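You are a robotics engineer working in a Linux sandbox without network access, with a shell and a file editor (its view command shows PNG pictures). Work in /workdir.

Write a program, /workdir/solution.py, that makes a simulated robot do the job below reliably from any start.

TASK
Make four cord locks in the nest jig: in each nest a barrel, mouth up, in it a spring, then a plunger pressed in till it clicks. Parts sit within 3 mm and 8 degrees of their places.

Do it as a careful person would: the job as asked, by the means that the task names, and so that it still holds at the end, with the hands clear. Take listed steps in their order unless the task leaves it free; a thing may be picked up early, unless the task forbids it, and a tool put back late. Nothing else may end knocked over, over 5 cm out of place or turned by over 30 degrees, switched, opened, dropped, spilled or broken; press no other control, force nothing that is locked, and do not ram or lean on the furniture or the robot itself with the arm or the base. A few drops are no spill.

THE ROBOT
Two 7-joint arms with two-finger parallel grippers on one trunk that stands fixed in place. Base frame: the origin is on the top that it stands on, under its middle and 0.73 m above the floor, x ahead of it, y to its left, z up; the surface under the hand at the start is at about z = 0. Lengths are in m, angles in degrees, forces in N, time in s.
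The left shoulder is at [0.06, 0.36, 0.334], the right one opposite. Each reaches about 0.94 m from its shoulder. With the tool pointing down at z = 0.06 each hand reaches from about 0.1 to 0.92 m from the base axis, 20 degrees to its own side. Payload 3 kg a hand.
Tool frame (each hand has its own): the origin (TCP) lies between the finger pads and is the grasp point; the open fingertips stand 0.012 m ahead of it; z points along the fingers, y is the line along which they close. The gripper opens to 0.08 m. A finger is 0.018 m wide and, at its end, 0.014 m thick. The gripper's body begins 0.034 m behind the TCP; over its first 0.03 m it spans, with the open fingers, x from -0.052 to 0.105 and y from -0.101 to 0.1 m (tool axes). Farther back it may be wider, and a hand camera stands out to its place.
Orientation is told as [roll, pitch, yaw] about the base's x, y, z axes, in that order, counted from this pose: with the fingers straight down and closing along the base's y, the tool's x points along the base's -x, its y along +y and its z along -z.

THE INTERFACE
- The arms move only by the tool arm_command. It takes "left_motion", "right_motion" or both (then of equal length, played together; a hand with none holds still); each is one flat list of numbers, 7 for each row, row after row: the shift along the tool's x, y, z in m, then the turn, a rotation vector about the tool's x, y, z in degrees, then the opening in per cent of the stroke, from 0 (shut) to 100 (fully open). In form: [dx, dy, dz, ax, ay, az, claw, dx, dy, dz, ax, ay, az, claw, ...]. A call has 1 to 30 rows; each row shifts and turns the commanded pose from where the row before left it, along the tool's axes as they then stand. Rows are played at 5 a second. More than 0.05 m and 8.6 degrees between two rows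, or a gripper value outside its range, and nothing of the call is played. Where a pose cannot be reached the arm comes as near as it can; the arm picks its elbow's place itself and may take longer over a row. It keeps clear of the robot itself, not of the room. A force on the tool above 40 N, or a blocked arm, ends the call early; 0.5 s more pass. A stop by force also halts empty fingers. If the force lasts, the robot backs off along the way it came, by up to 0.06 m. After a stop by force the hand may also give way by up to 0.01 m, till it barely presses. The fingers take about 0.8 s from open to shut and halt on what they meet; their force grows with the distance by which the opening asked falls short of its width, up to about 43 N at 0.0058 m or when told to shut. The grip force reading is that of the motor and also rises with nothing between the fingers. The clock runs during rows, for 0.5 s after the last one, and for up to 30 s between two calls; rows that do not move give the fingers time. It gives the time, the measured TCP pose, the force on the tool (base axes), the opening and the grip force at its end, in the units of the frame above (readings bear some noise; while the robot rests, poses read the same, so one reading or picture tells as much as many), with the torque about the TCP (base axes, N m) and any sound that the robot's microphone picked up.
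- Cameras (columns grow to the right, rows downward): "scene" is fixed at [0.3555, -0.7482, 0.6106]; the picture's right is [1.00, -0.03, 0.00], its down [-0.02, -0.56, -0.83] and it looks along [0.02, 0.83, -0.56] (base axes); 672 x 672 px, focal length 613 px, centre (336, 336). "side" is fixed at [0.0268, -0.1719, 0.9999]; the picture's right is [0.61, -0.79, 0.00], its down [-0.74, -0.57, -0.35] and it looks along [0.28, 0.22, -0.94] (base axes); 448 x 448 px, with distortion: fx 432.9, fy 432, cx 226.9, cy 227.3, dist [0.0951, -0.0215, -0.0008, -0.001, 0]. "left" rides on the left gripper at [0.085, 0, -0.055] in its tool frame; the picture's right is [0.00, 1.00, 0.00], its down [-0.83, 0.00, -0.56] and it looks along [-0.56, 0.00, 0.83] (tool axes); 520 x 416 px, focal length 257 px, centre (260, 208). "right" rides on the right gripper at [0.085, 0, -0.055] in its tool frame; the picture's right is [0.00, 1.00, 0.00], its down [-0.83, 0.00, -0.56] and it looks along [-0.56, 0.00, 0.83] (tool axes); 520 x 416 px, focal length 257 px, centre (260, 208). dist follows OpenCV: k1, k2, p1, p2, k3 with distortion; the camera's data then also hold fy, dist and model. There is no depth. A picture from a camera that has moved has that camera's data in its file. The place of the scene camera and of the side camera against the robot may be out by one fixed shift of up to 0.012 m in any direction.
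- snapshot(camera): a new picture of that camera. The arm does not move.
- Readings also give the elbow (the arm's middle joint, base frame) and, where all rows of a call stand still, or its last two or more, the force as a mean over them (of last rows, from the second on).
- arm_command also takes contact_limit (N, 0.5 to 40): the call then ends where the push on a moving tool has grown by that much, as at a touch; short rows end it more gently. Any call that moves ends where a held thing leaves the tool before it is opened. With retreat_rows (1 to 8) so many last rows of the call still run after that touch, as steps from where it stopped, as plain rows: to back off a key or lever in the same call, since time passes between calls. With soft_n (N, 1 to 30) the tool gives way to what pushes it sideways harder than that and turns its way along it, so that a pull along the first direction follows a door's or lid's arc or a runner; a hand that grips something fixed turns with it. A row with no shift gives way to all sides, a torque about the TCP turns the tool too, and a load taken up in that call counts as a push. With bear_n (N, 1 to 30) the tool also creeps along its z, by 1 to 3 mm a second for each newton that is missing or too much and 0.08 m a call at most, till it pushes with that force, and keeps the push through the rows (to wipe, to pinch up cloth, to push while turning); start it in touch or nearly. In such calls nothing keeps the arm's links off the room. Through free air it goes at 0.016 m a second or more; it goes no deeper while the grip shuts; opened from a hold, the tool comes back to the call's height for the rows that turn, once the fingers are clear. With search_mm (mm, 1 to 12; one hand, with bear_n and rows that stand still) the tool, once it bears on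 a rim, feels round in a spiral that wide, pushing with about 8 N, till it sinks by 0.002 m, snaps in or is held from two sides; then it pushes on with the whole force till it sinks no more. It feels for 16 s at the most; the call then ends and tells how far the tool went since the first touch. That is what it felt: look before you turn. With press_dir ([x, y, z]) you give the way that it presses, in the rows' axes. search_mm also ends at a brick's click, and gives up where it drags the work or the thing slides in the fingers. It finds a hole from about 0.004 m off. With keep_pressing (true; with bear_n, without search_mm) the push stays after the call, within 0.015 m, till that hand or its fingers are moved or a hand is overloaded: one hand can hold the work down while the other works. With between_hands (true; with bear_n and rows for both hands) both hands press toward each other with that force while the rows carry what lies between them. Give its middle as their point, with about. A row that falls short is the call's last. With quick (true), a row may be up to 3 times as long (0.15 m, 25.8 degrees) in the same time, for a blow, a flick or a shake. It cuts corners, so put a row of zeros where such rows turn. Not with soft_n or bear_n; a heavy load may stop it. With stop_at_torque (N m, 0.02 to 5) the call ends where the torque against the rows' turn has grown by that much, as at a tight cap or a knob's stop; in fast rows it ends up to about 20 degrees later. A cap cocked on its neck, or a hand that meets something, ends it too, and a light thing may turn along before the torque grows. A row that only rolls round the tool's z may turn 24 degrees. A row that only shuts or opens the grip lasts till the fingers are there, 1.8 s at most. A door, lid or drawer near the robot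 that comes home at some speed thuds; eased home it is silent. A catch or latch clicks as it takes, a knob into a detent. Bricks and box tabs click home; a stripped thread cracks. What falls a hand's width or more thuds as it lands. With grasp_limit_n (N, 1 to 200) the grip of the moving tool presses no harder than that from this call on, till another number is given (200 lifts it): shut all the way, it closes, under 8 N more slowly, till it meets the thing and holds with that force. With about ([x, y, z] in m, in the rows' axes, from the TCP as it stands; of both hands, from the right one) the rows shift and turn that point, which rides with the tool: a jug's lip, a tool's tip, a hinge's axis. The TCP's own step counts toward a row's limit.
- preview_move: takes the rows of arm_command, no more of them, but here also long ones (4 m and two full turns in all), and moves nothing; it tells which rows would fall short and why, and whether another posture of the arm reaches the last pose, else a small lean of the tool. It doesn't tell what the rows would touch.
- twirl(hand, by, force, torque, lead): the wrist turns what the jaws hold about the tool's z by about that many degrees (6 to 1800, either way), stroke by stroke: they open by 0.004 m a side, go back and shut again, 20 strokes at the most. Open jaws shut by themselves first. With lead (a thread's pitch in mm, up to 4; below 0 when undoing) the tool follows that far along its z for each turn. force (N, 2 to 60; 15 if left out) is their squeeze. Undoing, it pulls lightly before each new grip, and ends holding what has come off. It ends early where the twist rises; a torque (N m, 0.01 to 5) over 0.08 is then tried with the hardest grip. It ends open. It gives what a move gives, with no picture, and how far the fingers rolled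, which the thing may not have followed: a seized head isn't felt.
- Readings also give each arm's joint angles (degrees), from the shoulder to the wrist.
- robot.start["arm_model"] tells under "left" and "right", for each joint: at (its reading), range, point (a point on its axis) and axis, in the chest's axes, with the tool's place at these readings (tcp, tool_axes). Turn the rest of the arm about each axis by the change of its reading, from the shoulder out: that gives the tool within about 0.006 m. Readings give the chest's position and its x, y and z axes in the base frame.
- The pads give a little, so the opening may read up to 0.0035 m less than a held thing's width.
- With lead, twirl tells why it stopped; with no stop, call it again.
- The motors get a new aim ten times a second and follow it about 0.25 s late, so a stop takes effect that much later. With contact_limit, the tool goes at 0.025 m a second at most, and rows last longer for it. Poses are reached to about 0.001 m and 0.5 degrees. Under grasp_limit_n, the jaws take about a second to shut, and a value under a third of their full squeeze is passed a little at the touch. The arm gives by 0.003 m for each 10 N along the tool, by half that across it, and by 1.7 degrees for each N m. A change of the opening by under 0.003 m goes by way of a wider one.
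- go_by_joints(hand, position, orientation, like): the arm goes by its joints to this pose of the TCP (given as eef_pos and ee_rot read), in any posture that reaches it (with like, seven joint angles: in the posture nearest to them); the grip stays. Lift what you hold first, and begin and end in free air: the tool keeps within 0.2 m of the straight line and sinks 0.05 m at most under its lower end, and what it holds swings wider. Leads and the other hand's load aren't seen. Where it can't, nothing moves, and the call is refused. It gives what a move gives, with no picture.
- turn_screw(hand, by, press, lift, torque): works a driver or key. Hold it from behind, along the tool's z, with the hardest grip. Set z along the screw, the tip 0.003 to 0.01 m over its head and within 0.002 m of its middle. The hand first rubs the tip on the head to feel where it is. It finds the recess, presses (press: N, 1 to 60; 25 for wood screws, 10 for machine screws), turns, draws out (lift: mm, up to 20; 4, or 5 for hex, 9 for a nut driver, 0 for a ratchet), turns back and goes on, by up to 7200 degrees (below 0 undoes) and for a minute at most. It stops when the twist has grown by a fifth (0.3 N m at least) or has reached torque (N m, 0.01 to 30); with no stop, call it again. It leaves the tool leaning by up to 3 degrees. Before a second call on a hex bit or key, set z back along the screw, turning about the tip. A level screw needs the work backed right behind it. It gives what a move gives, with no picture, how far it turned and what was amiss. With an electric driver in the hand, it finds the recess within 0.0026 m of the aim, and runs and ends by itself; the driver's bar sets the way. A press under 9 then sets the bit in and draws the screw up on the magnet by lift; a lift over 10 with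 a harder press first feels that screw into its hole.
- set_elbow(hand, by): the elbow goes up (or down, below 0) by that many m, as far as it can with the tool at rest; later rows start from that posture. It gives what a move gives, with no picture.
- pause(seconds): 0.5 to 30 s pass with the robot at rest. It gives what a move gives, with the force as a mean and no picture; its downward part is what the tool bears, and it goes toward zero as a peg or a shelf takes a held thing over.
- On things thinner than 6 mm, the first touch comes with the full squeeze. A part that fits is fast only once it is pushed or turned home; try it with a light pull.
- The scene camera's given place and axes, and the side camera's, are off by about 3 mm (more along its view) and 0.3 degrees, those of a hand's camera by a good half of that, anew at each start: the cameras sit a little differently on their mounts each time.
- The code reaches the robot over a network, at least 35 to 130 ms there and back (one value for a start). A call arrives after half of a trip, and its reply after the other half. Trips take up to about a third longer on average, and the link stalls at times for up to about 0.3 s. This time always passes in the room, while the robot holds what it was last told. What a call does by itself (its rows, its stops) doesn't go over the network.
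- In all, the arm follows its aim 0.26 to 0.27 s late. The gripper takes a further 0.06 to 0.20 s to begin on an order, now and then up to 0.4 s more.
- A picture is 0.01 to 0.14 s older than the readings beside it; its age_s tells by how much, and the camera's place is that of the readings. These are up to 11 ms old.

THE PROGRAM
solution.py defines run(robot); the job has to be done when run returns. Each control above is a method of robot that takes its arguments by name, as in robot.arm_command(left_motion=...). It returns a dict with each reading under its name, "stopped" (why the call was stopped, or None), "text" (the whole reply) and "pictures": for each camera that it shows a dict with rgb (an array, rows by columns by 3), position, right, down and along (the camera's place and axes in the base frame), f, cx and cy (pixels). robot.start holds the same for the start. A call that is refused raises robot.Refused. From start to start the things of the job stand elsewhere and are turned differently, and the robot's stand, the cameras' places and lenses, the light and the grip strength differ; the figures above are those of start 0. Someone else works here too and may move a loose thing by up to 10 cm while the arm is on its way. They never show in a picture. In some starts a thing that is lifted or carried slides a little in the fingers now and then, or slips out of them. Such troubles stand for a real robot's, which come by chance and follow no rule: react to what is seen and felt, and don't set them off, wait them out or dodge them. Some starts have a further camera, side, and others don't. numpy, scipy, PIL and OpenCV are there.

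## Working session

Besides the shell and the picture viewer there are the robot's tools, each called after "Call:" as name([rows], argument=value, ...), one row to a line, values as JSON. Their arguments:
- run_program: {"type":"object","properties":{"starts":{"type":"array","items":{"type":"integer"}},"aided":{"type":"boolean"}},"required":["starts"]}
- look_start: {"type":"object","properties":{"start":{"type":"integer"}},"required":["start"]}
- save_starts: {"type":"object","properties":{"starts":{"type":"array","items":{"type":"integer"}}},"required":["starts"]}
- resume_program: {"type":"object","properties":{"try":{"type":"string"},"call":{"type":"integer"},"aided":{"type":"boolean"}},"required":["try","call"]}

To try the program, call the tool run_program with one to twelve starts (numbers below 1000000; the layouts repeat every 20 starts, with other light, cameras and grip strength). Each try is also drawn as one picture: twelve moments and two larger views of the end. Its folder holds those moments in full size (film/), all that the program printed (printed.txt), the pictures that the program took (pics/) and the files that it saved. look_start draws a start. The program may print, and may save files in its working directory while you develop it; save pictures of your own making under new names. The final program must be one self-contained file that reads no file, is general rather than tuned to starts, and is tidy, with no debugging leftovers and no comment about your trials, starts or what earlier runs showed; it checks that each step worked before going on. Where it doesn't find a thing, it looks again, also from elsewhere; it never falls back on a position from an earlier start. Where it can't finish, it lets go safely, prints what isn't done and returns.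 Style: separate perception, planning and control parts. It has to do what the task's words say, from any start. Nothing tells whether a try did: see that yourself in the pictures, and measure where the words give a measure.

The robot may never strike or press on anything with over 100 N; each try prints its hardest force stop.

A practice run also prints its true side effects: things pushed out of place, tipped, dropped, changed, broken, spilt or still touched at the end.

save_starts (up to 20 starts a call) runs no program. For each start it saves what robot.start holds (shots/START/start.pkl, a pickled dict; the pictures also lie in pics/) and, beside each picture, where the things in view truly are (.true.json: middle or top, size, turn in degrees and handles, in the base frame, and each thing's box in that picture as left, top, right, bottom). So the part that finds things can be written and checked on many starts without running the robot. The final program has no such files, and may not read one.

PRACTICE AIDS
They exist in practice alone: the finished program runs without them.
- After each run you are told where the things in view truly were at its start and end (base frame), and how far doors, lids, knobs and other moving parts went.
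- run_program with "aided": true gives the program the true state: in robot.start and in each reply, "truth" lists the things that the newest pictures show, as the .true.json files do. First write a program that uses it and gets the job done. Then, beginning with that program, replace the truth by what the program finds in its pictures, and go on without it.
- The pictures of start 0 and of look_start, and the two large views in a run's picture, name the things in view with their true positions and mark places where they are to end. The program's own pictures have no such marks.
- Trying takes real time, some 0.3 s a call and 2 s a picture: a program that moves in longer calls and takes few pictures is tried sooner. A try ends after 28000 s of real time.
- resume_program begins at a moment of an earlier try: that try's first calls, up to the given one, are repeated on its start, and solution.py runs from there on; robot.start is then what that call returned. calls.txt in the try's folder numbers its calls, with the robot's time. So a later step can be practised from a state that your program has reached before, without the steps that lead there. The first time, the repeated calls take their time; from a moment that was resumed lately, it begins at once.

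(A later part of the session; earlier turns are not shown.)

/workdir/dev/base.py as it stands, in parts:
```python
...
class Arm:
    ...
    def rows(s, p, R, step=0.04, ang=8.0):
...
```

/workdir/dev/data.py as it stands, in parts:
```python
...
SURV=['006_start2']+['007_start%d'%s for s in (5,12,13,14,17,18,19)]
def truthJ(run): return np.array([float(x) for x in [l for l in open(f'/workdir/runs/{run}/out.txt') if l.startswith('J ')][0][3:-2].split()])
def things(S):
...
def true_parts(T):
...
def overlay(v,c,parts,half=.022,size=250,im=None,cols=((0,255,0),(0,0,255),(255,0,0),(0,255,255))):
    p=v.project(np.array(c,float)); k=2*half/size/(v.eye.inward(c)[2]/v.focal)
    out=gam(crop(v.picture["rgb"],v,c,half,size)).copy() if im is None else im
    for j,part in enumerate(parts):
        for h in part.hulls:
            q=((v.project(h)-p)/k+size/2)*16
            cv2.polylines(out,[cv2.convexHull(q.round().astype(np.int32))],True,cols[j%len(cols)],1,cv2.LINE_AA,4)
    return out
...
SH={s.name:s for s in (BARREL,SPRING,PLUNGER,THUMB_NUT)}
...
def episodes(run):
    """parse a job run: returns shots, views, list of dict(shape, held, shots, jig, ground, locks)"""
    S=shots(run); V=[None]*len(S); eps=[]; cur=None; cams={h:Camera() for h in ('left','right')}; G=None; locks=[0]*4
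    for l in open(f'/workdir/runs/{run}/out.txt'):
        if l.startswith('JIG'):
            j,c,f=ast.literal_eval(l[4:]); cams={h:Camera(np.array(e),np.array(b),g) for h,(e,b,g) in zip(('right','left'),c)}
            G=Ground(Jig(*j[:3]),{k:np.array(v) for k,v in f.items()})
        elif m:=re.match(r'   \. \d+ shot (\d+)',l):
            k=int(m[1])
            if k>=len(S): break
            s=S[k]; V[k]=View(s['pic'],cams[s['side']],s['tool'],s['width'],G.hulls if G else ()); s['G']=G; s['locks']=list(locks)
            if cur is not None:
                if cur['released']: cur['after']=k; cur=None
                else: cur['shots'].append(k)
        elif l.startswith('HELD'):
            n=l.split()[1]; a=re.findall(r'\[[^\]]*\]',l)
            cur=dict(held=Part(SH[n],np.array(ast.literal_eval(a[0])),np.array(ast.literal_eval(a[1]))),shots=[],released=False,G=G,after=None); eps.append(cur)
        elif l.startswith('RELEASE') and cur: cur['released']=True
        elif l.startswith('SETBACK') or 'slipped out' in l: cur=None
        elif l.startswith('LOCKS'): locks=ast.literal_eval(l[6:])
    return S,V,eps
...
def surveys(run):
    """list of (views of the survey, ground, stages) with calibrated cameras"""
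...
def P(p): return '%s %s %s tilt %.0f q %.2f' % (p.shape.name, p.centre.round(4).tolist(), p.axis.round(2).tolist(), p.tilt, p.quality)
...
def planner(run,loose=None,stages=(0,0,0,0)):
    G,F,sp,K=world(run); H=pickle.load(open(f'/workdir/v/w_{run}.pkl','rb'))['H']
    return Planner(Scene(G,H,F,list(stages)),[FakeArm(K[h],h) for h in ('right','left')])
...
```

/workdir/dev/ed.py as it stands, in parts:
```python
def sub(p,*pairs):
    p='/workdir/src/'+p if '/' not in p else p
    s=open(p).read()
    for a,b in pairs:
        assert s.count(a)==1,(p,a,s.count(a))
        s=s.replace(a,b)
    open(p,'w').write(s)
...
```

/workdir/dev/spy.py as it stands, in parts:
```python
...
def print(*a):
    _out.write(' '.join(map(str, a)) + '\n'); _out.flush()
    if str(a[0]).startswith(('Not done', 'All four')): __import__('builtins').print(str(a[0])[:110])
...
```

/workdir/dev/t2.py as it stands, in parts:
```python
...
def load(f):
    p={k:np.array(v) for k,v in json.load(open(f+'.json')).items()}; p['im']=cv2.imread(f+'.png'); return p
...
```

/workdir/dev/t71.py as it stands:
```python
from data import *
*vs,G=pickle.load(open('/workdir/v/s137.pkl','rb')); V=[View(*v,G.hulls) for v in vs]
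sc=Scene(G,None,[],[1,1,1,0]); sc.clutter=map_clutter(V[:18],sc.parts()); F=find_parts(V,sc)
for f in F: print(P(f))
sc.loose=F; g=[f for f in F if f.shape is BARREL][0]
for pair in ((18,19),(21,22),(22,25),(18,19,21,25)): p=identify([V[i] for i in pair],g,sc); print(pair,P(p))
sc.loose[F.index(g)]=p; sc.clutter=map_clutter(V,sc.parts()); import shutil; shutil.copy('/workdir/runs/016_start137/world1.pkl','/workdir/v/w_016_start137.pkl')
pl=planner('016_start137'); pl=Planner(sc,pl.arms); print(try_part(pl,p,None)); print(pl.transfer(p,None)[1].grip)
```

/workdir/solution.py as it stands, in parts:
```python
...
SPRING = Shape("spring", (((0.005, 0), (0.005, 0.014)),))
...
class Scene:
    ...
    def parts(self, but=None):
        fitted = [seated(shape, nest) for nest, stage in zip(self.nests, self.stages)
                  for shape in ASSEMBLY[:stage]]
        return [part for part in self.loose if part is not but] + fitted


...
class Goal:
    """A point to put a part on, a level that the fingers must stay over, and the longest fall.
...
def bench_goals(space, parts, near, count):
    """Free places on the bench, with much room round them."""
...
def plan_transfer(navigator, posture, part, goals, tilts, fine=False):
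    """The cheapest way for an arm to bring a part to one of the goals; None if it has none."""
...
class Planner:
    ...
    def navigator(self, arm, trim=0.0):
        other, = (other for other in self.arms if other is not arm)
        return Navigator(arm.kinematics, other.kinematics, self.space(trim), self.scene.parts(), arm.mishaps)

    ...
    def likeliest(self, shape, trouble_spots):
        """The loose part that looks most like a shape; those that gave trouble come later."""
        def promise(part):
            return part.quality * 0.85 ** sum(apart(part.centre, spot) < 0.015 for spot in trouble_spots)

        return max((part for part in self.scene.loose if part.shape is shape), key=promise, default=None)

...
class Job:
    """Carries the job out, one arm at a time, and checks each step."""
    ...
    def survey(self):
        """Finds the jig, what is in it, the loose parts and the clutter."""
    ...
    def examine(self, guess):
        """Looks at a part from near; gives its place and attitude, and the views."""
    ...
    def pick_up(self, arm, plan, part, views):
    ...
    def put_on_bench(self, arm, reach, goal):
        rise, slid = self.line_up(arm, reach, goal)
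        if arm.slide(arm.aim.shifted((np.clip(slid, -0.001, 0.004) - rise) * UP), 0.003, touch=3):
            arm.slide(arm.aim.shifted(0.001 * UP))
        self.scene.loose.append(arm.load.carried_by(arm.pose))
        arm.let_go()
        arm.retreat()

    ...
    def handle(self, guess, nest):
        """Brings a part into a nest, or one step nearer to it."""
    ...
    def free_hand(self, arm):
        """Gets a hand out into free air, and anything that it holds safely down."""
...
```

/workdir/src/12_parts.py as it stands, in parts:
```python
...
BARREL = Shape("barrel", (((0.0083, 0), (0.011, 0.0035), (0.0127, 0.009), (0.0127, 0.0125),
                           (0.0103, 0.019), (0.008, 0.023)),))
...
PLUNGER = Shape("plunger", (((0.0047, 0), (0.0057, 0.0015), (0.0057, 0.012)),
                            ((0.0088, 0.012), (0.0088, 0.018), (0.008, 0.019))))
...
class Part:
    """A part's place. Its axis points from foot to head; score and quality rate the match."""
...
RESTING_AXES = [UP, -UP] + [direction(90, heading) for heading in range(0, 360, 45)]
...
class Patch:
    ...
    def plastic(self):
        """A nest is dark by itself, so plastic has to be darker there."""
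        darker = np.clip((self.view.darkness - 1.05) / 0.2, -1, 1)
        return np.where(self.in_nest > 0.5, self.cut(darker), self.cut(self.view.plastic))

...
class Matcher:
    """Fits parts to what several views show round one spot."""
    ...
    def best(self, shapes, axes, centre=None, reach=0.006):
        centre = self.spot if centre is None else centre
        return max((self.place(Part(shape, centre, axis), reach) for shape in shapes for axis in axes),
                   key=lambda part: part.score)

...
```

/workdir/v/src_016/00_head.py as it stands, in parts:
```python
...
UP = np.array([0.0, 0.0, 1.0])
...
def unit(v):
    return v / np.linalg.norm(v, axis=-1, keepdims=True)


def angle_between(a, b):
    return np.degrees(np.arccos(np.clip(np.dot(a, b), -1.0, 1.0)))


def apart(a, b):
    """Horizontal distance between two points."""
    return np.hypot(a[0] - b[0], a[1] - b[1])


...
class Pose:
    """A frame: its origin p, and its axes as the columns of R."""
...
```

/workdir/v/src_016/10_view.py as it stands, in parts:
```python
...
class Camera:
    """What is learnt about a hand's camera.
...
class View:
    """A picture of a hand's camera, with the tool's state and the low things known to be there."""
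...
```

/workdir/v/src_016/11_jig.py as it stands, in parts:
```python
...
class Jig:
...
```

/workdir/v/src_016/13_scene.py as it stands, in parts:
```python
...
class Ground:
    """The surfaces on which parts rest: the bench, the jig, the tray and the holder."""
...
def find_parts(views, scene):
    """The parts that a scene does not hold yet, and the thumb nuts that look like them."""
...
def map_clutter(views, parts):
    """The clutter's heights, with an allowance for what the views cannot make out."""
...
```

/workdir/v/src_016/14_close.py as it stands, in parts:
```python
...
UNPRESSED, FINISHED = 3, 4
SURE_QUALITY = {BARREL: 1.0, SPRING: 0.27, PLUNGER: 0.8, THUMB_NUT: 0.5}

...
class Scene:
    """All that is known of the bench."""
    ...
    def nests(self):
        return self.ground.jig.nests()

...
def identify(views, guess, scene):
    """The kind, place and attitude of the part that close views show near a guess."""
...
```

```bash
cd /workdir/dev && python - <<'E'
from ed import *
sub('12_parts.py',('darkness - 1.05','darkness - 1.0'))
sub('14_close.py',('SURE_QUALITY = {BARREL: 1.0,','SURE_QUALITY = {BARREL: 0.55,'))
E
python t71.py | grep barrel; grep -h "^identify" ../runs/01[356]_*/out.txt | grep -v "tilt 0 " | cut -c10- ; cat > t72.py <<'E'
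from data import *
for run in sys.argv[1:]:
    V,G,st,S=surveys(run)[0]
    sc=Scene(G,None,[],[0]*4); sc.clutter=map_clutter(V[:18],[]); F=find_parts(V[:26],sc); sc.loose=F
    print(run,[sum(f.shape is s for f in F) for s in SH.values()],[round(Matcher(V[18:26:2],n,G).best([BARREL,PLUNGER],RESTING_AXES).quality,2) for n in G.jig.nests()])
    for f in F:
        if min(apart(f.centre,n) for n in sc.nests)<.02:
            print(P(f)); _,W,_=episodes(run); print(P(identify(W[26:30],f,sc)))
E
python t72.py 016_start137 015_start117 016_start122
```

```text
barrel [0.3039, -0.0326, 0.0213] [0.71, -0.71, 0.0] tilt 90 q 0.93
(18, 19) barrel [0.3044, -0.0333, 0.0209] [0.63, -0.77, 0.11] tilt 83 q 1.07
(21, 22) barrel [0.3035, -0.0323, 0.0207] [-0.63, 0.78, -0.01] tilt 91 q 0.75
(22, 25) barrel [0.303, -0.033, 0.0219] [0.67, -0.74, 0.0] tilt 90 q 0.75
(18, 19, 21, 25) barrel [0.304, -0.0328, 0.0208] [0.64, -0.76, 0.06] tilt 86 q 0.82
2 plunger [0.2293, 0.1033, 0.0095] [-0.0, -0.0, -1.0] tilt 180 q 2.16
4 plunger [0.2294, 0.1032, 0.0095] [-0.0, -0.0, -1.0] tilt 180 q 1.96
2 plunger [0.4376, 0.4078, 0.0079] [-0.83, -0.497, 0.252] tilt 75 q 1.72
4 plunger [0.4374, 0.4076, 0.0077] [-0.848, -0.449, 0.28] tilt 74 q 1.61
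1 spring [0.0637, 0.0405, 0.0059] [0.988, 0.077, 0.131] tilt 82 q 0.49
1 spring [0.0637, 0.0405, 0.0059] [0.988, 0.077, 0.131] tilt 82 q 0.49
1 spring [0.5419, -0.3602, 0.0052] [-0.126, 0.992, -0.03] tilt 92 q 0.02
1 spring [0.5419, -0.3602, 0.0052] [-0.126, 0.992, -0.03] tilt 92 q 0.02
1 spring [0.5824, -0.3658, 0.0052] [0.999, 0.042, -0.031] tilt 92 q 0.03
1 spring [0.5824, -0.3658, 0.0052] [0.999, 0.042, -0.031] tilt 92 q 0.03
2 plunger [0.4164, -0.2308, 0.0095] [-0.0, -0.0, -1.0] tilt 180 q 2.26
4 plunger [0.4165, -0.2308, 0.0095] [-0.0, -0.0, -1.0] tilt 180 q 2.04
2 plunger [0.4506, 0.2596, 0.0079] [-0.901, -0.35, 0.256] tilt 75 q 1.73
4 plunger [0.4505, 0.2595, 0.0079] [-0.897, -0.357, 0.259] tilt 75 q 1.76
2 plunger [0.3089, -0.0316, 0.0186] [0.263, 0.281, 0.923] tilt 23 q 1.12
4 plunger [0.3092, -0.0318, 0.0186] [0.263, 0.281, 0.923] tilt 23 q 0.91
2 plunger [0.261, -0.5644, 0.0088] [0.0, 1.0, 0.0] tilt 90 q 0.00
2 plunger [0.261, -0.5644, 0.0088] [0.0, 1.0, 0.0] tilt 90 q 0.00
2 plunger [0.2238, -0.0878, 0.0091] [-0.228, -0.973, -0.031] tilt 92 q 1.61
4 plunger [0.2232, -0.089, 0.0086] [-0.237, -0.969, 0.061] tilt 86 q 1.48
1 barrel [0.0646, 0.1242, 0.0129] [0.762, -0.639, 0.101] tilt 84 q 1.47
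2 plunger [0.3086, -0.0318, 0.0186] [0.263, 0.281, 0.923] tilt 23 q 1.10
4 plunger [0.3085, -0.032, 0.0186] [0.322, 0.276, 0.906] tilt 25 q 0.86
2 plunger [0.205, -0.174, 0.0122] [-0.235, 0.422, -0.876] tilt 151 q -0.96
4 plunger [0.244, -0.1437, 0.0091] [-0.696, -0.483, 0.531] tilt 58 q 0.04
2 plunger [0.3749, 0.259, 0.0114] [-0.402, -0.864, 0.303] tilt 72 q -0.70
4 plunger [0.3664, 0.2576, 0.0129] [0.168, -0.986, 0.006] tilt 90 q -0.79
1 plunger [0.062, -0.2099, 0.0105] [-0.512, -0.829, -0.225] tilt 103 q 1.55
2 plunger [0.2332, 0.1293, 0.0124] [0.117, 0.68, -0.724] tilt 136 q -0.83
4 plunger [0.2363, 0.141, 0.0123] [0.067, 0.761, -0.646] tilt 130 q -0.82
2 plunger [0.2288, 0.1038, 0.0095] [-0.0, -0.0, -1.0] tilt 180 q 2.46
4 plunger [0.2287, 0.1039, 0.0095] [-0.0, -0.0, -1.0] tilt 180 q 1.95
2 plunger [0.4352, 0.406, 0.0095] [-0.0, -0.0, -1.0] tilt 180 q 1.33
4 plunger [0.4366, 0.4075, 0.0077] [-0.626, -0.726, 0.284] tilt 73 q 1.62
2 plunger [0.4144, -0.0, 0.0082] [-0.4, 0.839, 0.368] tilt 68 q 1.65
4 plunger [0.4147, -0.0, 0.0078] [-0.393, 0.873, 0.289] tilt 73 q 1.67
2 plunger [0.416, -0.2325, 0.0095] [-0.0, -0.0, -1.0] tilt 180 q 1.87
4 plunger [0.4161, -0.2326, 0.0095] [-0.0, -0.0, -1.0] tilt 180 q 1.76
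2 plunger [0.4475, 0.2627, 0.0081] [-0.948, -0.238, 0.212] tilt 78 q 1.64
4 plunger [0.4471, 0.2625, 0.0078] [-0.945, -0.2, 0.26] tilt 75 q 1.69
2 plunger [0.3087, -0.0306, 0.0186] [0.263, 0.281, 0.923] tilt 23 q 1.14
4 plunger [0.3087, -0.0308, 0.0186] [0.307, 0.286, 0.908] tilt 25 q 0.96
2 plunger [0.2227, -0.0883, 0.0086] [-0.193, -0.979, 0.07] tilt 86 q 1.60
4 plunger [0.2225, -0.0879, 0.0086] [-0.193, -0.979, 0.07] tilt 86 q 1.67
016_start137 [5, 4, 3, 2] [np.float64(-0.29), np.float64(-0.25), np.float64(-0.32), np.float64(0.68)]
barrel [0.3061, -0.0334, 0.0208] [0.71, 0.71, 0.0] tilt 90 q 0.71
plunger [0.3087, -0.0308, 0.0186] [0.31, 0.29, 0.91] tilt 25 q 1.51
015_start117 [5, 4, 4, 2] [np.float64(-0.38), np.float64(-0.27), np.float64(-0.27), np.float64(0.8)]
barrel [0.3065, -0.0343, 0.0207] [0.71, 0.71, 0.0] tilt 90 q 0.82
plunger [0.3087, -0.032, 0.0186] [0.28, 0.31, 0.91] tilt 25 q 1.40
016_start122 [4, 4, 4, 2] [np.float64(-0.32), np.float64(-0.19), np.float64(-0.24), np.float64(-0.2)]
```

```bash
cd /workdir && cat > dev/mess.py <<'E'


# ---- development only: sets parts down gently in awkward attitudes, then starts the job afresh ----
def _lay(job, shape, tilt, goal=None, which=None):
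    for guess in [which] if which else sorted((p for p in job.scene.loose if p.shape is shape and not p.tilt and apart(p.centre, job.scene.nests.mean(0)) > .06), key=lambda p: -p.quality):
        def plans(part):
            goals = [goal] if goal else bench_goals(job.planner.space(0.0), job.scene.parts(but=part), part.centre, 9)[2:5]
            return [(a, pl) for a in job.arms if (pl := plan_transfer(job.planner.navigator(a), a.posture, part, goals, [tilt]))]
        if not plans(guess): continue
        part, views = job.examine(guess)
        if o := plans(part):
            arm, plan = min(o, key=lambda x: x[1].cost)
            job.pick_up(arm, plan, part, views); job.put_on_bench(arm, plan.put, plan.goal)
            print('LAID', shape.name, tilt, plan.goal.spot); return job.scene.loose[-1]
    print('NOT LAID', shape.name, tilt)
def _mess(robot):
    rng = np.random.default_rng(int(abs(robot.start['left_wrist_force'][0] * 1e3 + robot.start['right_eef_pos'][1] * 1e5)))
    job = Job(robot); work = job.work
    def arrange():
        job.survey(); N = lambda i, z, dx=0, dy=0: np.r_[job.scene.nests[i][:2] + [dx, dy], z]
        fit = lambda shape, n: job.handle(job.planner.likeliest(shape, []), n)
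        side = rng.choice([-1, 1]); across = rng.random() < .5
        steps = [lambda: fit(BARREL, 0), lambda: fit(BARREL, 1), lambda: fit(SPRING, 0),
                 (lambda: _lay(job, SPRING, 78, Goal(N(1, .030), .031, .005))) if across else lambda: fit(SPRING, 1),
                 lambda: _lay(job, PLUNGER, rng.choice([0, 12]), Goal(N(0, .027), .031, .002)),
                 lambda: _lay(job, BARREL, rng.choice([45, 85]), Goal(N(2, .009), .018, .007)),
                 lambda: _lay(job, SPRING, rng.choice([0, 78]), Goal(N(2, .017, side * .017, .022), .017, .005)),
                 lambda: _lay(job, SPRING, 78),
                 lambda: (p := _lay(job, BARREL, 85)) and rng.random() < .5 and _lay(job, BARREL, 170, which=p)]
        for step in steps:
            for _ in range(3):
                try: step(); break
                except Setback as s:
                    print('Mess setback', s)
                    for arm in job.arms: job.free_hand(arm)
                    job.survey()
    job.work = arrange; job.run(); print('ARRANGED at call', robot.n)
    robot.start = {**robot.start, **robot.last}
_job = _run
def _run(robot):
    _mess(robot); _job(robot)
E
cat src/*.py dev/spy.py dev/mess.py > solution.py && python -c "import solution"
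```

```text
(no output)
```

Call:
run_program(starts=[115,119,150,104,109,121], aided=true)

```text
start 115: the program ran to its end; ended at 3341 s after 1839 calls; force stops 0; side effects: none; picture: runs/017_start115/film.png
truly, at the start (base frame, m): big ball barrel middle [0.419, 0.253, 0.012], turned 26.0 degrees; big ball barrel middle [0.16, -0.162, 0.012], turned 137.0 degrees; big ball barrel middle [0.164, 0.257, 0.012], turned -42.0 degrees; big ball barrel middle [0.373, 0.005, 0.012], turned 40.0 degrees; big plunger middle [0.383, -0.067, 0.01], turned -28.0 degrees; big plunger middle [0.197, -0.239, 0.01], turned 133.0 degrees; big plunger middle [0.288, -0.281, 0.01], turned -107.0 degrees; big plunger middle [0.137, -0.026, 0.01], turned 155.0 degrees; set of cord locks leaflet middle [0.557, -0.031, 0.133], turned -86.0 degrees; spacer sleeve middle [0.375, -0.34, 0.038], turned 90.0 degrees; spacer sleeve middle [0.375, -0.4, 0.038], turned 90.0 degrees; palm press leaflet middle [0.554, -0.54, 0.133], turned -90.0 degrees; red barrel tray middle [0.315, 0.195, 0.006], turned -90.0 degrees; spring and plunger holder middle [0.33, -0.195, 0.006], turned -90.0 degrees; black thumb nut middle [0.315, -0.395, 0.008], turned 90.0 degrees; black thumb nut middle [0.27, -0.34, 0.008], turned 90.0 degrees
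truly, at the end (base frame, m): big ball barrel middle [0.305, -0.022, 0.02], turned -48.0 degrees; short steel spring middle [0.4, 0.072, 0.003], turned -111.0 degrees; big ball barrel middle [0.396, 0.415, 0.012], turned -74.0 degrees; big ball barrel middle [0.305, -0.068, 0.02], turned 36.0 degrees; short steel spring middle [0.32, 0.039, 0.022], turned -30.0 degrees; big ball barrel middle [0.305, 0.022, 0.02], turned 93.0 degrees; big plunger middle [0.498, 0.35, 0.01], turned -31.0 degrees; big plunger middle [0.197, -0.239, 0.01], turned 133.0 degrees; big plunger middle [0.288, -0.281, 0.01], turned -107.0 degrees; big plunger middle [0.137, -0.026, 0.01], turned 155.0 degrees; palm press leaflet middle [0.554, -0.54, 0.133], turned -90.0 degrees; spacer sleeve middle [0.375, -0.4, 0.038], turned 90.0 degrees; spacer sleeve middle [0.375, -0.34, 0.038], turned 90.0 degrees; steel ram middle [0.38, -0.755, 0.057], turned 90.0 degrees; black thumb nut middle [0.315, -0.395, 0.008], turned 90.0 degrees; green press bridge middle [0.315, -0.68, 0.012], turned 0.0 degrees
truly, parts that move: short steel spring coils slides from 0 (shut) to 7 (open) mm: 0 at the start, 0 to 0.2 on the way, 0 at the end
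Not done: nest 1 has a plunger that has not clicked; nest 2 has no plunger; nest 3 has no barrel; nest 4 has n
Not done: nest 1 has no spring; nest 2 has no plunger; nest 3 has no barrel; nest 4 has no barrel.

start 119: the program ran to its end; ended at 2780 s after 1672 calls; force stops 0; side effects: none; picture: runs/017_start119/film.png
truly, at the start (base frame, m): big ball barrel middle [0.205, -0.027, 0.012], turned -136.0 degrees; short steel spring middle [0.414, -0.052, 0.003], turned -8.0 degrees; big ball barrel middle [0.164, -0.108, 0.012], turned 49.0 degrees; big ball barrel middle [0.155, 0.004, 0.012], turned 5.0 degrees; big ball barrel middle [0.164, 0.105, 0.012], turned -162.0 degrees; big plunger middle [0.084, -0.215, 0.01], turned -73.0 degrees; big plunger middle [0.245, -0.079, 0.01], turned 46.0 degrees; big plunger middle [0.37, -0.085, 0.01], turned 137.0 degrees; big plunger middle [0.321, -0.314, 0.01], turned 35.0 degrees; spacer sleeve middle [0.375, -0.34, 0.038], turned 90.0 degrees; spacer sleeve middle [0.375, -0.4, 0.038], turned 90.0 degrees; set of cord locks leaflet middle [0.579, -0.039, 0.133], turned -78.0 degrees; short steel spring coils middle [0.339, -0.276, 0.01], slid to 0.0 (shut 0.0, open 0.007); palm press leaflet middle [0.554, -0.54, 0.133], turned -90.0 degrees; black thumb nut middle [0.315, -0.395, 0.008], turned 90.0 degrees; spring and plunger holder middle [0.33, -0.195, 0.006], turned -90.0 degrees
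truly, at the end (base frame, m): big ball barrel middle [0.306, 0.357, 0.013], turned 15.0 degrees; big ball barrel middle [0.305, -0.068, 0.02], turned -74.0 degrees; big ball barrel middle [0.634, 0.194, 0.013], turned 70.0 degrees; big ball barrel middle [0.306, -0.022, 0.02], turned -156.0 degrees; big plunger middle [0.084, -0.215, 0.01], turned -73.0 degrees; big plunger middle [0.31, 0.371, 0.01], turned 166.0 degrees; big plunger middle [0.37, -0.085, 0.01], turned 137.0 degrees; big plunger middle [0.321, -0.314, 0.01], turned 35.0 degrees; palm press leaflet middle [0.554, -0.54, 0.133], turned -90.0 degrees; spacer sleeve middle [0.375, -0.4, 0.038], turned 90.0 degrees; spacer sleeve middle [0.375, -0.34, 0.038], turned 90.0 degrees; steel ram middle [0.38, -0.755, 0.057], turned 90.0 degrees; black thumb nut middle [0.315, -0.395, 0.008], turned 90.0 degrees; funnel and spout holder middle [0.335, 0.69, 0.009], turned -90.0 degrees; green press bridge middle [0.315, -0.68, 0.012], turned 0.0 degrees; brass nest die middle [0.255, -0.405, 0.01], turned 90.0 degrees
truly, parts that move: short steel spring coils slides from 0 (shut) to 7 (open) mm: 0 at the start, 0 to 0.3 on the way, 0 at the end
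Not done: nest 1 has no plunger; nest 2 has no spring; nest 3 has no barrel; nest 4 has no barrel.
Not done: nest 1 has no spring; nest 2 has no plunger; nest 3 has no barrel; nest 4 has no barrel.

start 150: the program ran to its end; ended at 2263 s after 1395 calls; force stops 0; side effects: big spring on the floor; picture: runs/017_start150/film.png
truly, at the start (base frame, m): big ball barrel middle [0.174, -0.122, 0.012], turned -146.0 degrees; big ball barrel middle [0.387, 0.062, 0.012], turned 40.0 degrees; short steel spring middle [0.433, -0.165, 0.003], turned 148.0 degrees; big ball barrel middle [0.353, 0.319, 0.012], turned 67.0 degrees; big ball barrel middle [0.38, 0.271, 0.012], turned -163.0 degrees; short steel spring middle [0.278, -0.268, 0.003], turned 20.0 degrees; big plunger middle [0.233, 0.004, 0.01], turned -64.0 degrees; big plunger middle [0.389, -0.29, 0.01], turned -45.0 degrees; big plunger middle [0.235, -0.063, 0.01], turned -170.0 degrees; big plunger middle [0.355, -0.115, 0.01], turned 168.0 degrees; set of cord locks leaflet middle [0.568, 0.111, 0.133], turned -75.0 degrees; palm press leaflet middle [0.554, -0.54, 0.133], turned -90.0 degrees; spacer sleeve middle [0.375, -0.34, 0.038], turned 90.0 degrees; spacer sleeve middle [0.375, -0.4, 0.038], turned 90.0 degrees; short steel spring coils middle [0.433, -0.165, 0.01], slid to 0.0 (shut 0.0, open 0.007); short steel spring coils middle [0.397, 0.109, 0.01], slid to 0.0 (shut 0.0, open 0.007)
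truly, at the end (base frame, m): big ball barrel middle [0.305, -0.022, 0.02], turned -114.0 degrees; big ball barrel middle [0.309, 0.357, 0.013], turned -10.0 degrees; short steel spring middle [0.29, 0.046, 0.02], turned -92.0 degrees; big ball barrel middle [0.306, 0.023, 0.02], turned -163.0 degrees; big ball barrel middle [0.305, -0.068, 0.02], turned 30.0 degrees; big plunger middle [0.312, 0.372, 0.01], turned 168.0 degrees; big plunger middle [0.389, -0.29, 0.01], turned -45.0 degrees; big plunger middle [0.305, -0.022, 0.033], turned -125.0 degrees; big plunger middle [0.355, -0.115, 0.01], turned 168.0 degrees; palm press leaflet middle [0.554, -0.54, 0.133], turned -90.0 degrees; spacer sleeve middle [0.375, -0.4, 0.038], turned 90.0 degrees; spacer sleeve middle [0.375, -0.34, 0.038], turned 90.0 degrees; steel ram middle [0.38, -0.755, 0.057], turned 90.0 degrees; black thumb nut middle [0.315, -0.395, 0.008], turned 90.0 degrees; funnel and spout holder middle [0.335, 0.69, 0.009], turned -90.0 degrees; green press bridge middle [0.315, -0.68, 0.012], turned 0.0 degrees
truly, parts that move: short steel spring coils slides from 0 (shut) to 7 (open) mm: 0 at the start, 0 to 3.2 on the way, 0 at the end
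Not done: nest 1 has no plunger; nest 2 has no plunger; nest 3 has no barrel; nest 4 has no barrel.
Not done: nest 1 has no spring; nest 3 has no spring; nest 4 has no barrel.

start 104: the program ran to its end; ended at 1928 s after 1167 calls; force stops 0; side effects: none; picture: runs/017_start104/film.png
truly, at the start (base frame, m): big ball barrel middle [0.239, 0.103, 0.016], turned 159.0 degrees; short steel spring middle [0.266, -0.358, 0.003], turned -177.0 degrees; big ball barrel middle [0.43, 0.128, 0.012], turned -91.0 degrees; short steel spring middle [0.321, -0.036, 0.003], turned -152.0 degrees; big ball barrel middle [0.086, 0.046, 0.012], turned -16.0 degrees; short steel spring middle [0.149, -0.279, 0.003], turned 152.0 degrees; big ball barrel middle [0.062, 0.125, 0.012], turned -25.0 degrees; short steel spring middle [0.358, -0.005, 0.003], turned 113.0 degrees; big plunger middle [0.126, -0.154, 0.01], turned 59.0 degrees; big plunger middle [0.192, -0.049, 0.01], turned -63.0 degrees; big plunger middle [0.303, -0.106, 0.01], turned -82.0 degrees; big plunger middle [0.098, -0.087, 0.01], turned -168.0 degrees; set of cord locks leaflet middle [0.501, -0.12, 0.133], turned -86.0 degrees; palm press leaflet middle [0.504, -0.59, 0.133], turned -90.0 degrees; spacer sleeve middle [0.325, -0.39, 0.038], turned 90.0 degrees; spacer sleeve middle [0.325, -0.45, 0.038], turned 90.0 degrees
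truly, at the end (base frame, m): big ball barrel middle [0.255, -0.027, 0.02], turned -118.0 degrees; big ball barrel middle [0.255, -0.072, 0.02], turned -106.0 degrees; big ball barrel middle [0.439, 0.242, 0.013], turned -52.0 degrees; big ball barrel middle [0.255, -0.117, 0.02], turned 119.0 degrees; big plunger middle [0.255, -0.072, 0.033], turned 89.0 degrees; big plunger middle [0.452, 0.249, 0.01], turned 111.0 degrees; big plunger middle [0.255, -0.027, 0.033], turned 142.0 degrees; big plunger middle [0.255, -0.117, 0.033], turned -167.0 degrees; palm press leaflet middle [0.504, -0.59, 0.133], turned -90.0 degrees; spacer sleeve middle [0.325, -0.45, 0.038], turned 90.0 degrees; spacer sleeve middle [0.325, -0.39, 0.038], turned 90.0 degrees; black thumb nut middle [0.265, -0.445, 0.008], turned 90.0 degrees; funnel and spout holder middle [0.285, 0.64, 0.009], turned -90.0 degrees; yellow inlet funnel middle [0.285, 0.71, 0.031], turned 90.0 degrees; brass nest die middle [0.205, -0.455, 0.01], turned 90.0 degrees; steel ram middle [0.33, -0.805, 0.057], turned 90.0 degrees
truly, parts that move: short steel spring coils slides from 0 (shut) to 7 (open) mm: 0 at the start, 0 to 0.5 on the way, 0 at the end
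Not done: nest 1 has a plunger that has not clicked; nest 2 has no plunger; nest 3 has no barrel; nest 4 has n
Not done: nest 4 has no barrel.

start 109: the program ran to its end; ended at 3151 s after 1843 calls; force stops 0; side effects: none; picture: runs/017_start109/film.png
truly, at the start (base frame, m): big ball barrel middle [0.073, 0.16, 0.012], turned 63.0 degrees; big ball barrel middle [0.364, 0.054, 0.012], turned -106.0 degrees; big ball barrel middle [0.309, 0.305, 0.012], turned 31.0 degrees; big ball barrel middle [0.152, 0.044, 0.012], turned -71.0 degrees; short steel spring middle [0.373, -0.102, 0.003], turned -147.0 degrees; big plunger middle [0.323, -0.009, 0.01], turned 29.0 degrees; big plunger middle [0.185, -0.037, 0.01], turned -58.0 degrees; big plunger middle [0.113, -0.124, 0.01], turned 40.0 degrees; big plunger middle [0.268, -0.295, 0.01], turned -96.0 degrees; set of cord locks leaflet middle [0.533, -0.011, 0.133], turned -88.0 degrees; short steel spring coils middle [0.373, -0.102, 0.01], slid to 0.0 (shut 0.0, open 0.007); spring and plunger holder middle [0.28, -0.195, 0.006], turned -90.0 degrees; short steel spring coils middle [0.194, 0.032, 0.01], slid to 0.0 (shut 0.0, open 0.007); spacer sleeve middle [0.325, -0.34, 0.038], turned 90.0 degrees; red barrel tray middle [0.265, 0.195, 0.006], turned -90.0 degrees; short steel spring coils middle [0.139, -0.005, 0.01], slid to 0.0 (shut 0.0, open 0.007)
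truly, at the end (base frame, m): big ball barrel middle [0.255, -0.067, 0.02], turned 44.0 degrees; short steel spring middle [0.271, 0.045, 0.02], turned 65.0 degrees; big ball barrel middle [0.255, -0.023, 0.02], turned -47.0 degrees; big ball barrel middle [0.255, 0.022, 0.02], turned 74.0 degrees; short steel spring middle [0.067, 0.04, 0.003], turned 34.0 degrees; big ball barrel middle [0.288, 0.356, 0.012], turned -13.0 degrees; short steel spring middle [0.256, -0.024, 0.014], turned -49.0 degrees; big plunger middle [0.292, 0.374, 0.01], turned -4.0 degrees; big plunger middle [0.185, -0.037, 0.01], turned -58.0 degrees; big plunger middle [0.113, -0.124, 0.01], turned 40.0 degrees; big plunger middle [0.268, -0.295, 0.01], turned -96.0 degrees; palm press leaflet middle [0.504, -0.54, 0.133], turned -90.0 degrees; spacer sleeve middle [0.325, -0.4, 0.038], turned 90.0 degrees; spacer sleeve middle [0.325, -0.34, 0.038], turned 90.0 degrees; steel ram middle [0.33, -0.755, 0.057], turned 90.0 degrees; funnel and spout holder middle [0.285, 0.69, 0.009], turned -90.0 degrees
truly, parts that move: short steel spring coils slides from 0 (shut) to 7 (open) mm: 0 at the start, 0 to 0.3 on the way, 0 at the end
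Not done: nest 1 has no plunger; nest 2 has no spring; nest 3 has no barrel; nest 4 has no barrel.
Not done: nest 1 has no spring; nest 2 has no plunger; nest 3 has no barrel; nest 4 has no barrel.

start 121: the program ran to its end; ended at 2089 s after 1242 calls; force stops 0; side effects: none; picture: runs/017_start121/film.png
truly, at the start (base frame, m): big ball barrel middle [0.294, 0.137, 0.016], turned 79.0 degrees; short steel spring middle [0.388, -0.202, 0.003], turned -13.0 degrees; big ball barrel middle [0.398, 0.207, 0.012], turned 71.0 degrees; big ball barrel middle [0.379, -0.12, 0.012], turned -19.0 degrees; big ball barrel middle [0.179, -0.014, 0.012], turned 45.0 degrees; short steel spring middle [0.409, -0.406, 0.003], turned 102.0 degrees; big plunger middle [0.201, -0.122, 0.01], turned 138.0 degrees; big plunger middle [0.257, -0.085, 0.01], turned 22.0 degrees; big plunger middle [0.206, -0.165, 0.01], turned -29.0 degrees; big plunger middle [0.407, -0.061, 0.01], turned -167.0 degrees; set of cord locks leaflet middle [0.587, -0.082, 0.133], turned -98.0 degrees; spacer sleeve middle [0.375, -0.44, 0.038], turned 90.0 degrees; short steel spring coils middle [0.388, -0.202, 0.01], slid to 0.0 (shut 0.0, open 0.007); spring and plunger holder middle [0.33, -0.295, 0.006], turned -90.0 degrees; short steel spring coils middle [0.409, -0.406, 0.01], slid to 0.0 (shut 0.0, open 0.007); short steel spring coils middle [0.407, -0.166, 0.01], slid to 0.0 (shut 0.0, open 0.007)
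truly, at the end (base frame, m): big ball barrel middle [0.305, -0.168, 0.02], turned -3.0 degrees; big ball barrel middle [0.305, -0.078, 0.02], turned 10.0 degrees; big ball barrel middle [0.303, 0.271, 0.013], turned -12.0 degrees; big ball barrel middle [0.305, -0.123, 0.02], turned 60.0 degrees; big plunger middle [0.308, 0.286, 0.01], turned -21.0 degrees; big plunger middle [0.305, -0.168, 0.033], turned -24.0 degrees; big plunger middle [0.305, -0.123, 0.033], turned -14.0 degrees; big plunger middle [0.407, -0.061, 0.01], turned -167.0 degrees; spacer sleeve middle [0.375, -0.5, 0.038], turned 90.0 degrees; palm press leaflet middle [0.554, -0.64, 0.133], turned -90.0 degrees; spacer sleeve middle [0.375, -0.44, 0.038], turned 90.0 degrees; funnel and spout holder middle [0.335, 0.59, 0.009], turned -90.0 degrees; black thumb nut middle [0.315, -0.495, 0.008], turned 90.0 degrees; brass nest die middle [0.255, -0.505, 0.01], turned 90.0 degrees; black thumb nut middle [0.27, -0.44, 0.008], turned 90.0 degrees; spring and plunger holder middle [0.33, -0.295, 0.006], turned -90.0 degrees
truly, parts that move: short steel spring coils slides from 0 (shut) to 7 (open) mm: 0 at the start, 0 to 0.5 on the way, 0 at the end
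Not done: nest 1 has no plunger; nest 2 has no plunger; nest 3 has no barrel; nest 4 has no barrel.
Not done: nest 3 has no spring; nest 4 has no barrel.
```

```bash
cd /workdir; cat > dev/story.sh <<'E'
#!/bin/bash
# story.sh RUN [from-pattern] [lines]
sed -n "/${2:-ARRANGED}/,\$p" /workdir/runs/$1/out.txt | awk '/shot/{k=$4} /^(identify|plan|Setback|Mess|LAID|NOT LAID|ARRANGED)/{print k, $0} /^LOCKS/{if($0!=p)print k,$0; p=$0}' | sed "s/identify/id/; s/, /,/g; s/'//g; s/Setback://; s/\(0\.[0-9][0-9][0-9]\)[0-9]/\1/g; s/\([[,-]\)0\./\1./g" | cut -c1-100 | head -${3:-30}
E
chmod +x dev/story.sh; dev/story.sh 017_start104 LAID 45
```

```text
 LAID plunger 12 [ 0.255  -.116  0.027 ]
62 id 2 barrel [.239,.103,.015] [.0,.0,1.0] tilt 0 q 1.87
65 LAID barrel 45 [ 0.255 -.026  0.009 ]
65 NOT LAID spring 78
65 NOT LAID spring 78
67 id 2 barrel [.062,.125,.011] [.0,.0,1.0] tilt 0 q 1.46
70 LAID barrel 85 [.394 0.402 0.   ]
72 id 2 barrel [.393,.401,.011] [-.0,-.0,-1.0] tilt 180 q 1.43
74 id 4 barrel [.393,.401,.012] [.549,-.836,.011] tilt 89 q 1.43
75 Mess setback the barrel slipped out of the fingers
101 LOCKS [3,2,0,0]
101 NOT LAID barrel 85
101 ARRANGED at call 312
127 LOCKS [0,2,0,0]
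129 id 2 barrel [.254,-.116,.025] [.203,.979,-.011] tilt 91 q 0.86
131 id 4 barrel [.255,-.116,.023] [.707,-.707,.0] tilt 90 q 0.95
131 plan (left,lean,54,-.005,put,[.0,-31.0,-150.0],[.438,.242,.0],None,6.7)
136 id 2 barrel [.257,-.026,.021] [.483,-.696,.531] tilt 58 q 1.36
138 id 4 barrel [.256,-.026,.021] [.528,-.694,.489] tilt 61 q 1.25
138 plan (left,lean,0,.0,put,[.0,.0,-90.0],[.538,.314,.0],None,2.6)
143 id 2 barrel [.286,.269,.011] [-.0,-.0,-1.0] tilt 180 q 1.45
145 id 4 barrel [.286,.269,.011] [-.0,-.0,-1.0] tilt 180 q 1.39
145 plan (left,lean,54,-.003,put,[.0,-30.0,-60.0],[.422,.362,.0],None,2.7)
150 id 2 barrel [.423,.364,.011] [-.0,-.0,-1.0] tilt 180 q 1.48
152 id 4 barrel [.423,.364,.011] [-.0,-.0,-1.0] tilt 180 q 1.34
152 plan (left,lean,-33,.0,put,[-.0,51.0,105.0],[.422,.364,.0],None,2.3)
157 id 2 barrel [.422,.368,.011] [.0,.0,1.0] tilt 0 q 1.82
157 plan (left,lean,0,.0,put,[.0,.0,-60.0],[.255,-.117,.008],0,3.0)
161 LOCKS [1,2,0,0]
163 id 2 barrel [.538,.316,.011] [-.0,-.0,-1.0] tilt 180 q 1.49
165 id 4 barrel [.539,.316,.011] [-.0,-.0,-1.0] tilt 180 q 1.41
165 plan (left,lean,-33,.0,put,[.0,51.0,60.0],[.428,.418,.0],None,2.2)
168  a move ended early (stopped in row 6 (left hand): the arm was blocked; the commanded pose is no
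196 id 2 barrel [.426,.413,.011] [.0,.0,1.0] tilt 0 q 1.79
196 plan (left,lean,0,.0,put,[.0,.0,90.0],[.255,-.027,.008],2,2.3)
200 LOCKS [1,2,1,0]
202 id 2 spring [.265,-.356,.007] [.0,.0,1.0] tilt 0 q 0.55
202 plan (right,lean,38,-.005,put,[.0,38.0,.0],[.255,-.117,.011],0,7.0)
209 LOCKS [2,2,1,0]
211 id 2 spring [.149,-.277,.007] [.0,.0,1.0] tilt 0 q 0.55
211 plan (right,lean,54,-.003,put,[-.0,54.0,45.0],[.255,-.027,.011],2,8.0)
218 LOCKS [2,2,2,0]
220 id 2 plunger [.098,-.086,.009] [.0,.0,1.0] tilt 0 q 1.78
220 plan (left,lean,-24,.003,put,[.0,-24.0,150.0],[.255,-.117,.024],0,4.1)
227 LOCKS [3,2,2,0]
```

```bash
cd /workdir/dev && cat > mkid.py <<'E'
"""collects examine episodes with their truth -> v/id_RUN.pkl"""
from data import *
for run in sys.argv[1:]:
    S,V,eps=episodes(run); L=open(f'/workdir/runs/{run}/out.txt').read().split('\n'); out=[]
    for l in L:
        if m:=re.match(r'   \. \d+ shot (\d+)',l): k=int(m[1])
        if l.startswith('identify'):
            n=int(l.split()[1]); a=re.findall(r'\[[^\]]*\]',l); c,ax=(np.array(ast.literal_eval(x)) for x in a[:2]); name=l.split()[2].replace('thumb','thumb nut')
            T=true_parts(sum((S[j]['truth'] for j in range(k,k-n,-1)),[])); t=min(T,key=lambda t:np.linalg.norm(t[1]-c),default=None)
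            if t is None or np.linalg.norm(t[1]-c)>.02 or not (t[2].get('tilt') or ax[2]<.99): continue
            if out and out[-1]['k']>k-n: out.pop()
            out.append(dict(run=run,k=k,name=name,c=c,ax=ax,q=float(l.split()[-1]),true=t[2],tname=t[0].name,locks=S[k]['locks'],jig=(S[k]['G'].jig.x,S[k]['G'].jig.y,S[k]['G'].jig.yaw),flats=S[k]['G'].flats,
              views=[({**v.picture,'rgb':cv2.imencode('.png',v.picture['rgb'])[1]},(v.camera.error,v.camera.bench_hue,v.camera.bench_grey),(v.reading.p,v.reading.R),v.opening) for v in V[k-n+1:k+1]]))
    pickle.dump(out,open(f'/workdir/v/id_{run}.pkl','wb'))
    print(run[-3:],' '.join('%d:%s%d/%s%s'%(o['k'],o['name'][0],angle_between(o['ax'],UP),o['tname'][0],o['true'].get('tilt')) for o in out))
E
cat >> data.py <<'E'
def idcases(pat='*'):
    for f in sorted(glob.glob(f'/workdir/v/id_{pat}.pkl')):
        for o in pickle.load(open(f,'rb')):
            G=Ground(Jig(*o['jig']),o['flats']); o['G']=G
            o['V']=[View({**p,'rgb':cv2.imdecode(p['rgb'],1)},Camera(*c),Pose(*t),w,G.hulls) for p,c,t,w in o['views']]
            o['part']=Part(SH[o['name']],o['c'],unit(o['ax'])); yield o
E
python mkid.py 017_start{104,109,115} & python mkid.py 017_start{119,121,150}; wait
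```

```text
119 98:b51/b49 105:b180/b0 112:b62/b62 125:b180/b90 171:b62/b64 217:b180/b64 264:b180/b49 276:b180/b64 283:b180/b62 290:b180/b64 297:b180/b64 353:b58/b59 399:t0/b101 400:b64/b59 444:b57/b59 487:b57/b59 533:t0/b101 535:b57/b59 578:b64/b59
121 135:b50/b49 142:b180/b0 149:b180/b62 156:b90/b90 209:b180/b64
150 136:b86/b90 183:b180/b0 190:b84/b90 237:b84/b90 284:b88/b90 291:b88/b90 307:b91/b90
104 74:b89/b90 131:b90/b0 138:b60/b62 145:b180/b64 152:b180/b90 165:b180/b64 360:b102/b101
109 101:b180/b117 108:b87/b90 163:b180/b0 170:b180/b117 177:b180/b62 235:b180/b180 250:b0/b180 292:b0/b180 354:b0/b180 412:b0/b180 465:b90/b180 512:b180/b180 521:b0/b180 574:b180/b180 585:b0/b180 638:b90/b180
115 73:b90/b90 130:b180/b0 137:b59/b59 144:b89/b90 149:b0/b180 202:b180/b180 504:b63/b62 515:b0/b180 552:b0/b180 598:b0/b180 644:b0/b180
```

```bash
cd /workdir/dev && cat > t73.py <<'E'
from data import *
want=[tuple(x.split(':')) for x in sys.argv[1:]]; rows=[]
for o in idcases():
    if (o['run'][-3:],str(o['k'])) in want:
        print(o['run'][-3:],o['k'],o['c'],o['ax'],o['q'],o['true']['centre'],o['true']['tilt'],o['true']['yaw'])
        r=[overlay(v,o['c'],[],half=.02,size=130) for v in o['V']]; rows.append(np.hstack(r+[r[0]*0]*(4-len(r))))
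rows+=[rows[0]*0]*(len(rows)%2)
cv2.imwrite('/workdir/v/a.png',np.hstack([np.vstack(rows[:len(rows)//2]),np.vstack(rows[len(rows)//2:])]))
E
python t73.py 104:145 104:152 109:101 109:235 109:250 115:149 119:125 119:264 119:399 115:515
```

```text
104 145 [0.2862 0.2698 0.0115] [-0. -0. -1.] 1.39 [0.286, 0.269, 0.013] 64 -153.0
104 152 [0.4239 0.3641 0.0115] [-0. -0. -1.] 1.34 [0.423, 0.363, 0.012] 90 149.0
109 101 [0.2538 0.0227 0.0195] [-0. -0. -1.] 1.09 [0.254, 0.022, 0.021] 117 -19.0
109 235 [ 0.2547 -0.0669  0.0195] [-0. -0. -1.] 0.92 [0.255, -0.068, 0.02] 180 -99.0
109 250 [ 0.3605 -0.0754  0.0115] [0. 0. 1.] 1.44 [0.361, -0.076, 0.012] 180 -45.0
115 149 [0.2909 0.3562 0.0115] [0. 0. 1.] 1.58 [0.292, 0.357, 0.012] 180 -59.0
115 515 [0.19   0.0722 0.0115] [0. 0. 1.] 1.67 [0.191, 0.072, 0.012] 180 78.0
119 125 [0.4488 0.3403 0.0115] [-0. -0. -1.] 1.37 [0.448, 0.341, 0.012] 90 -60.0
119 264 [ 0.307  -0.0234  0.0195] [-0. -0. -1.] 1.09 [0.306, -0.023, 0.021] 49 -85.0
119 399 [0.3083 0.3587 0.0075] [0. 0. 1.] 1.04 [0.306, 0.357, 0.013] 101 15.0
```

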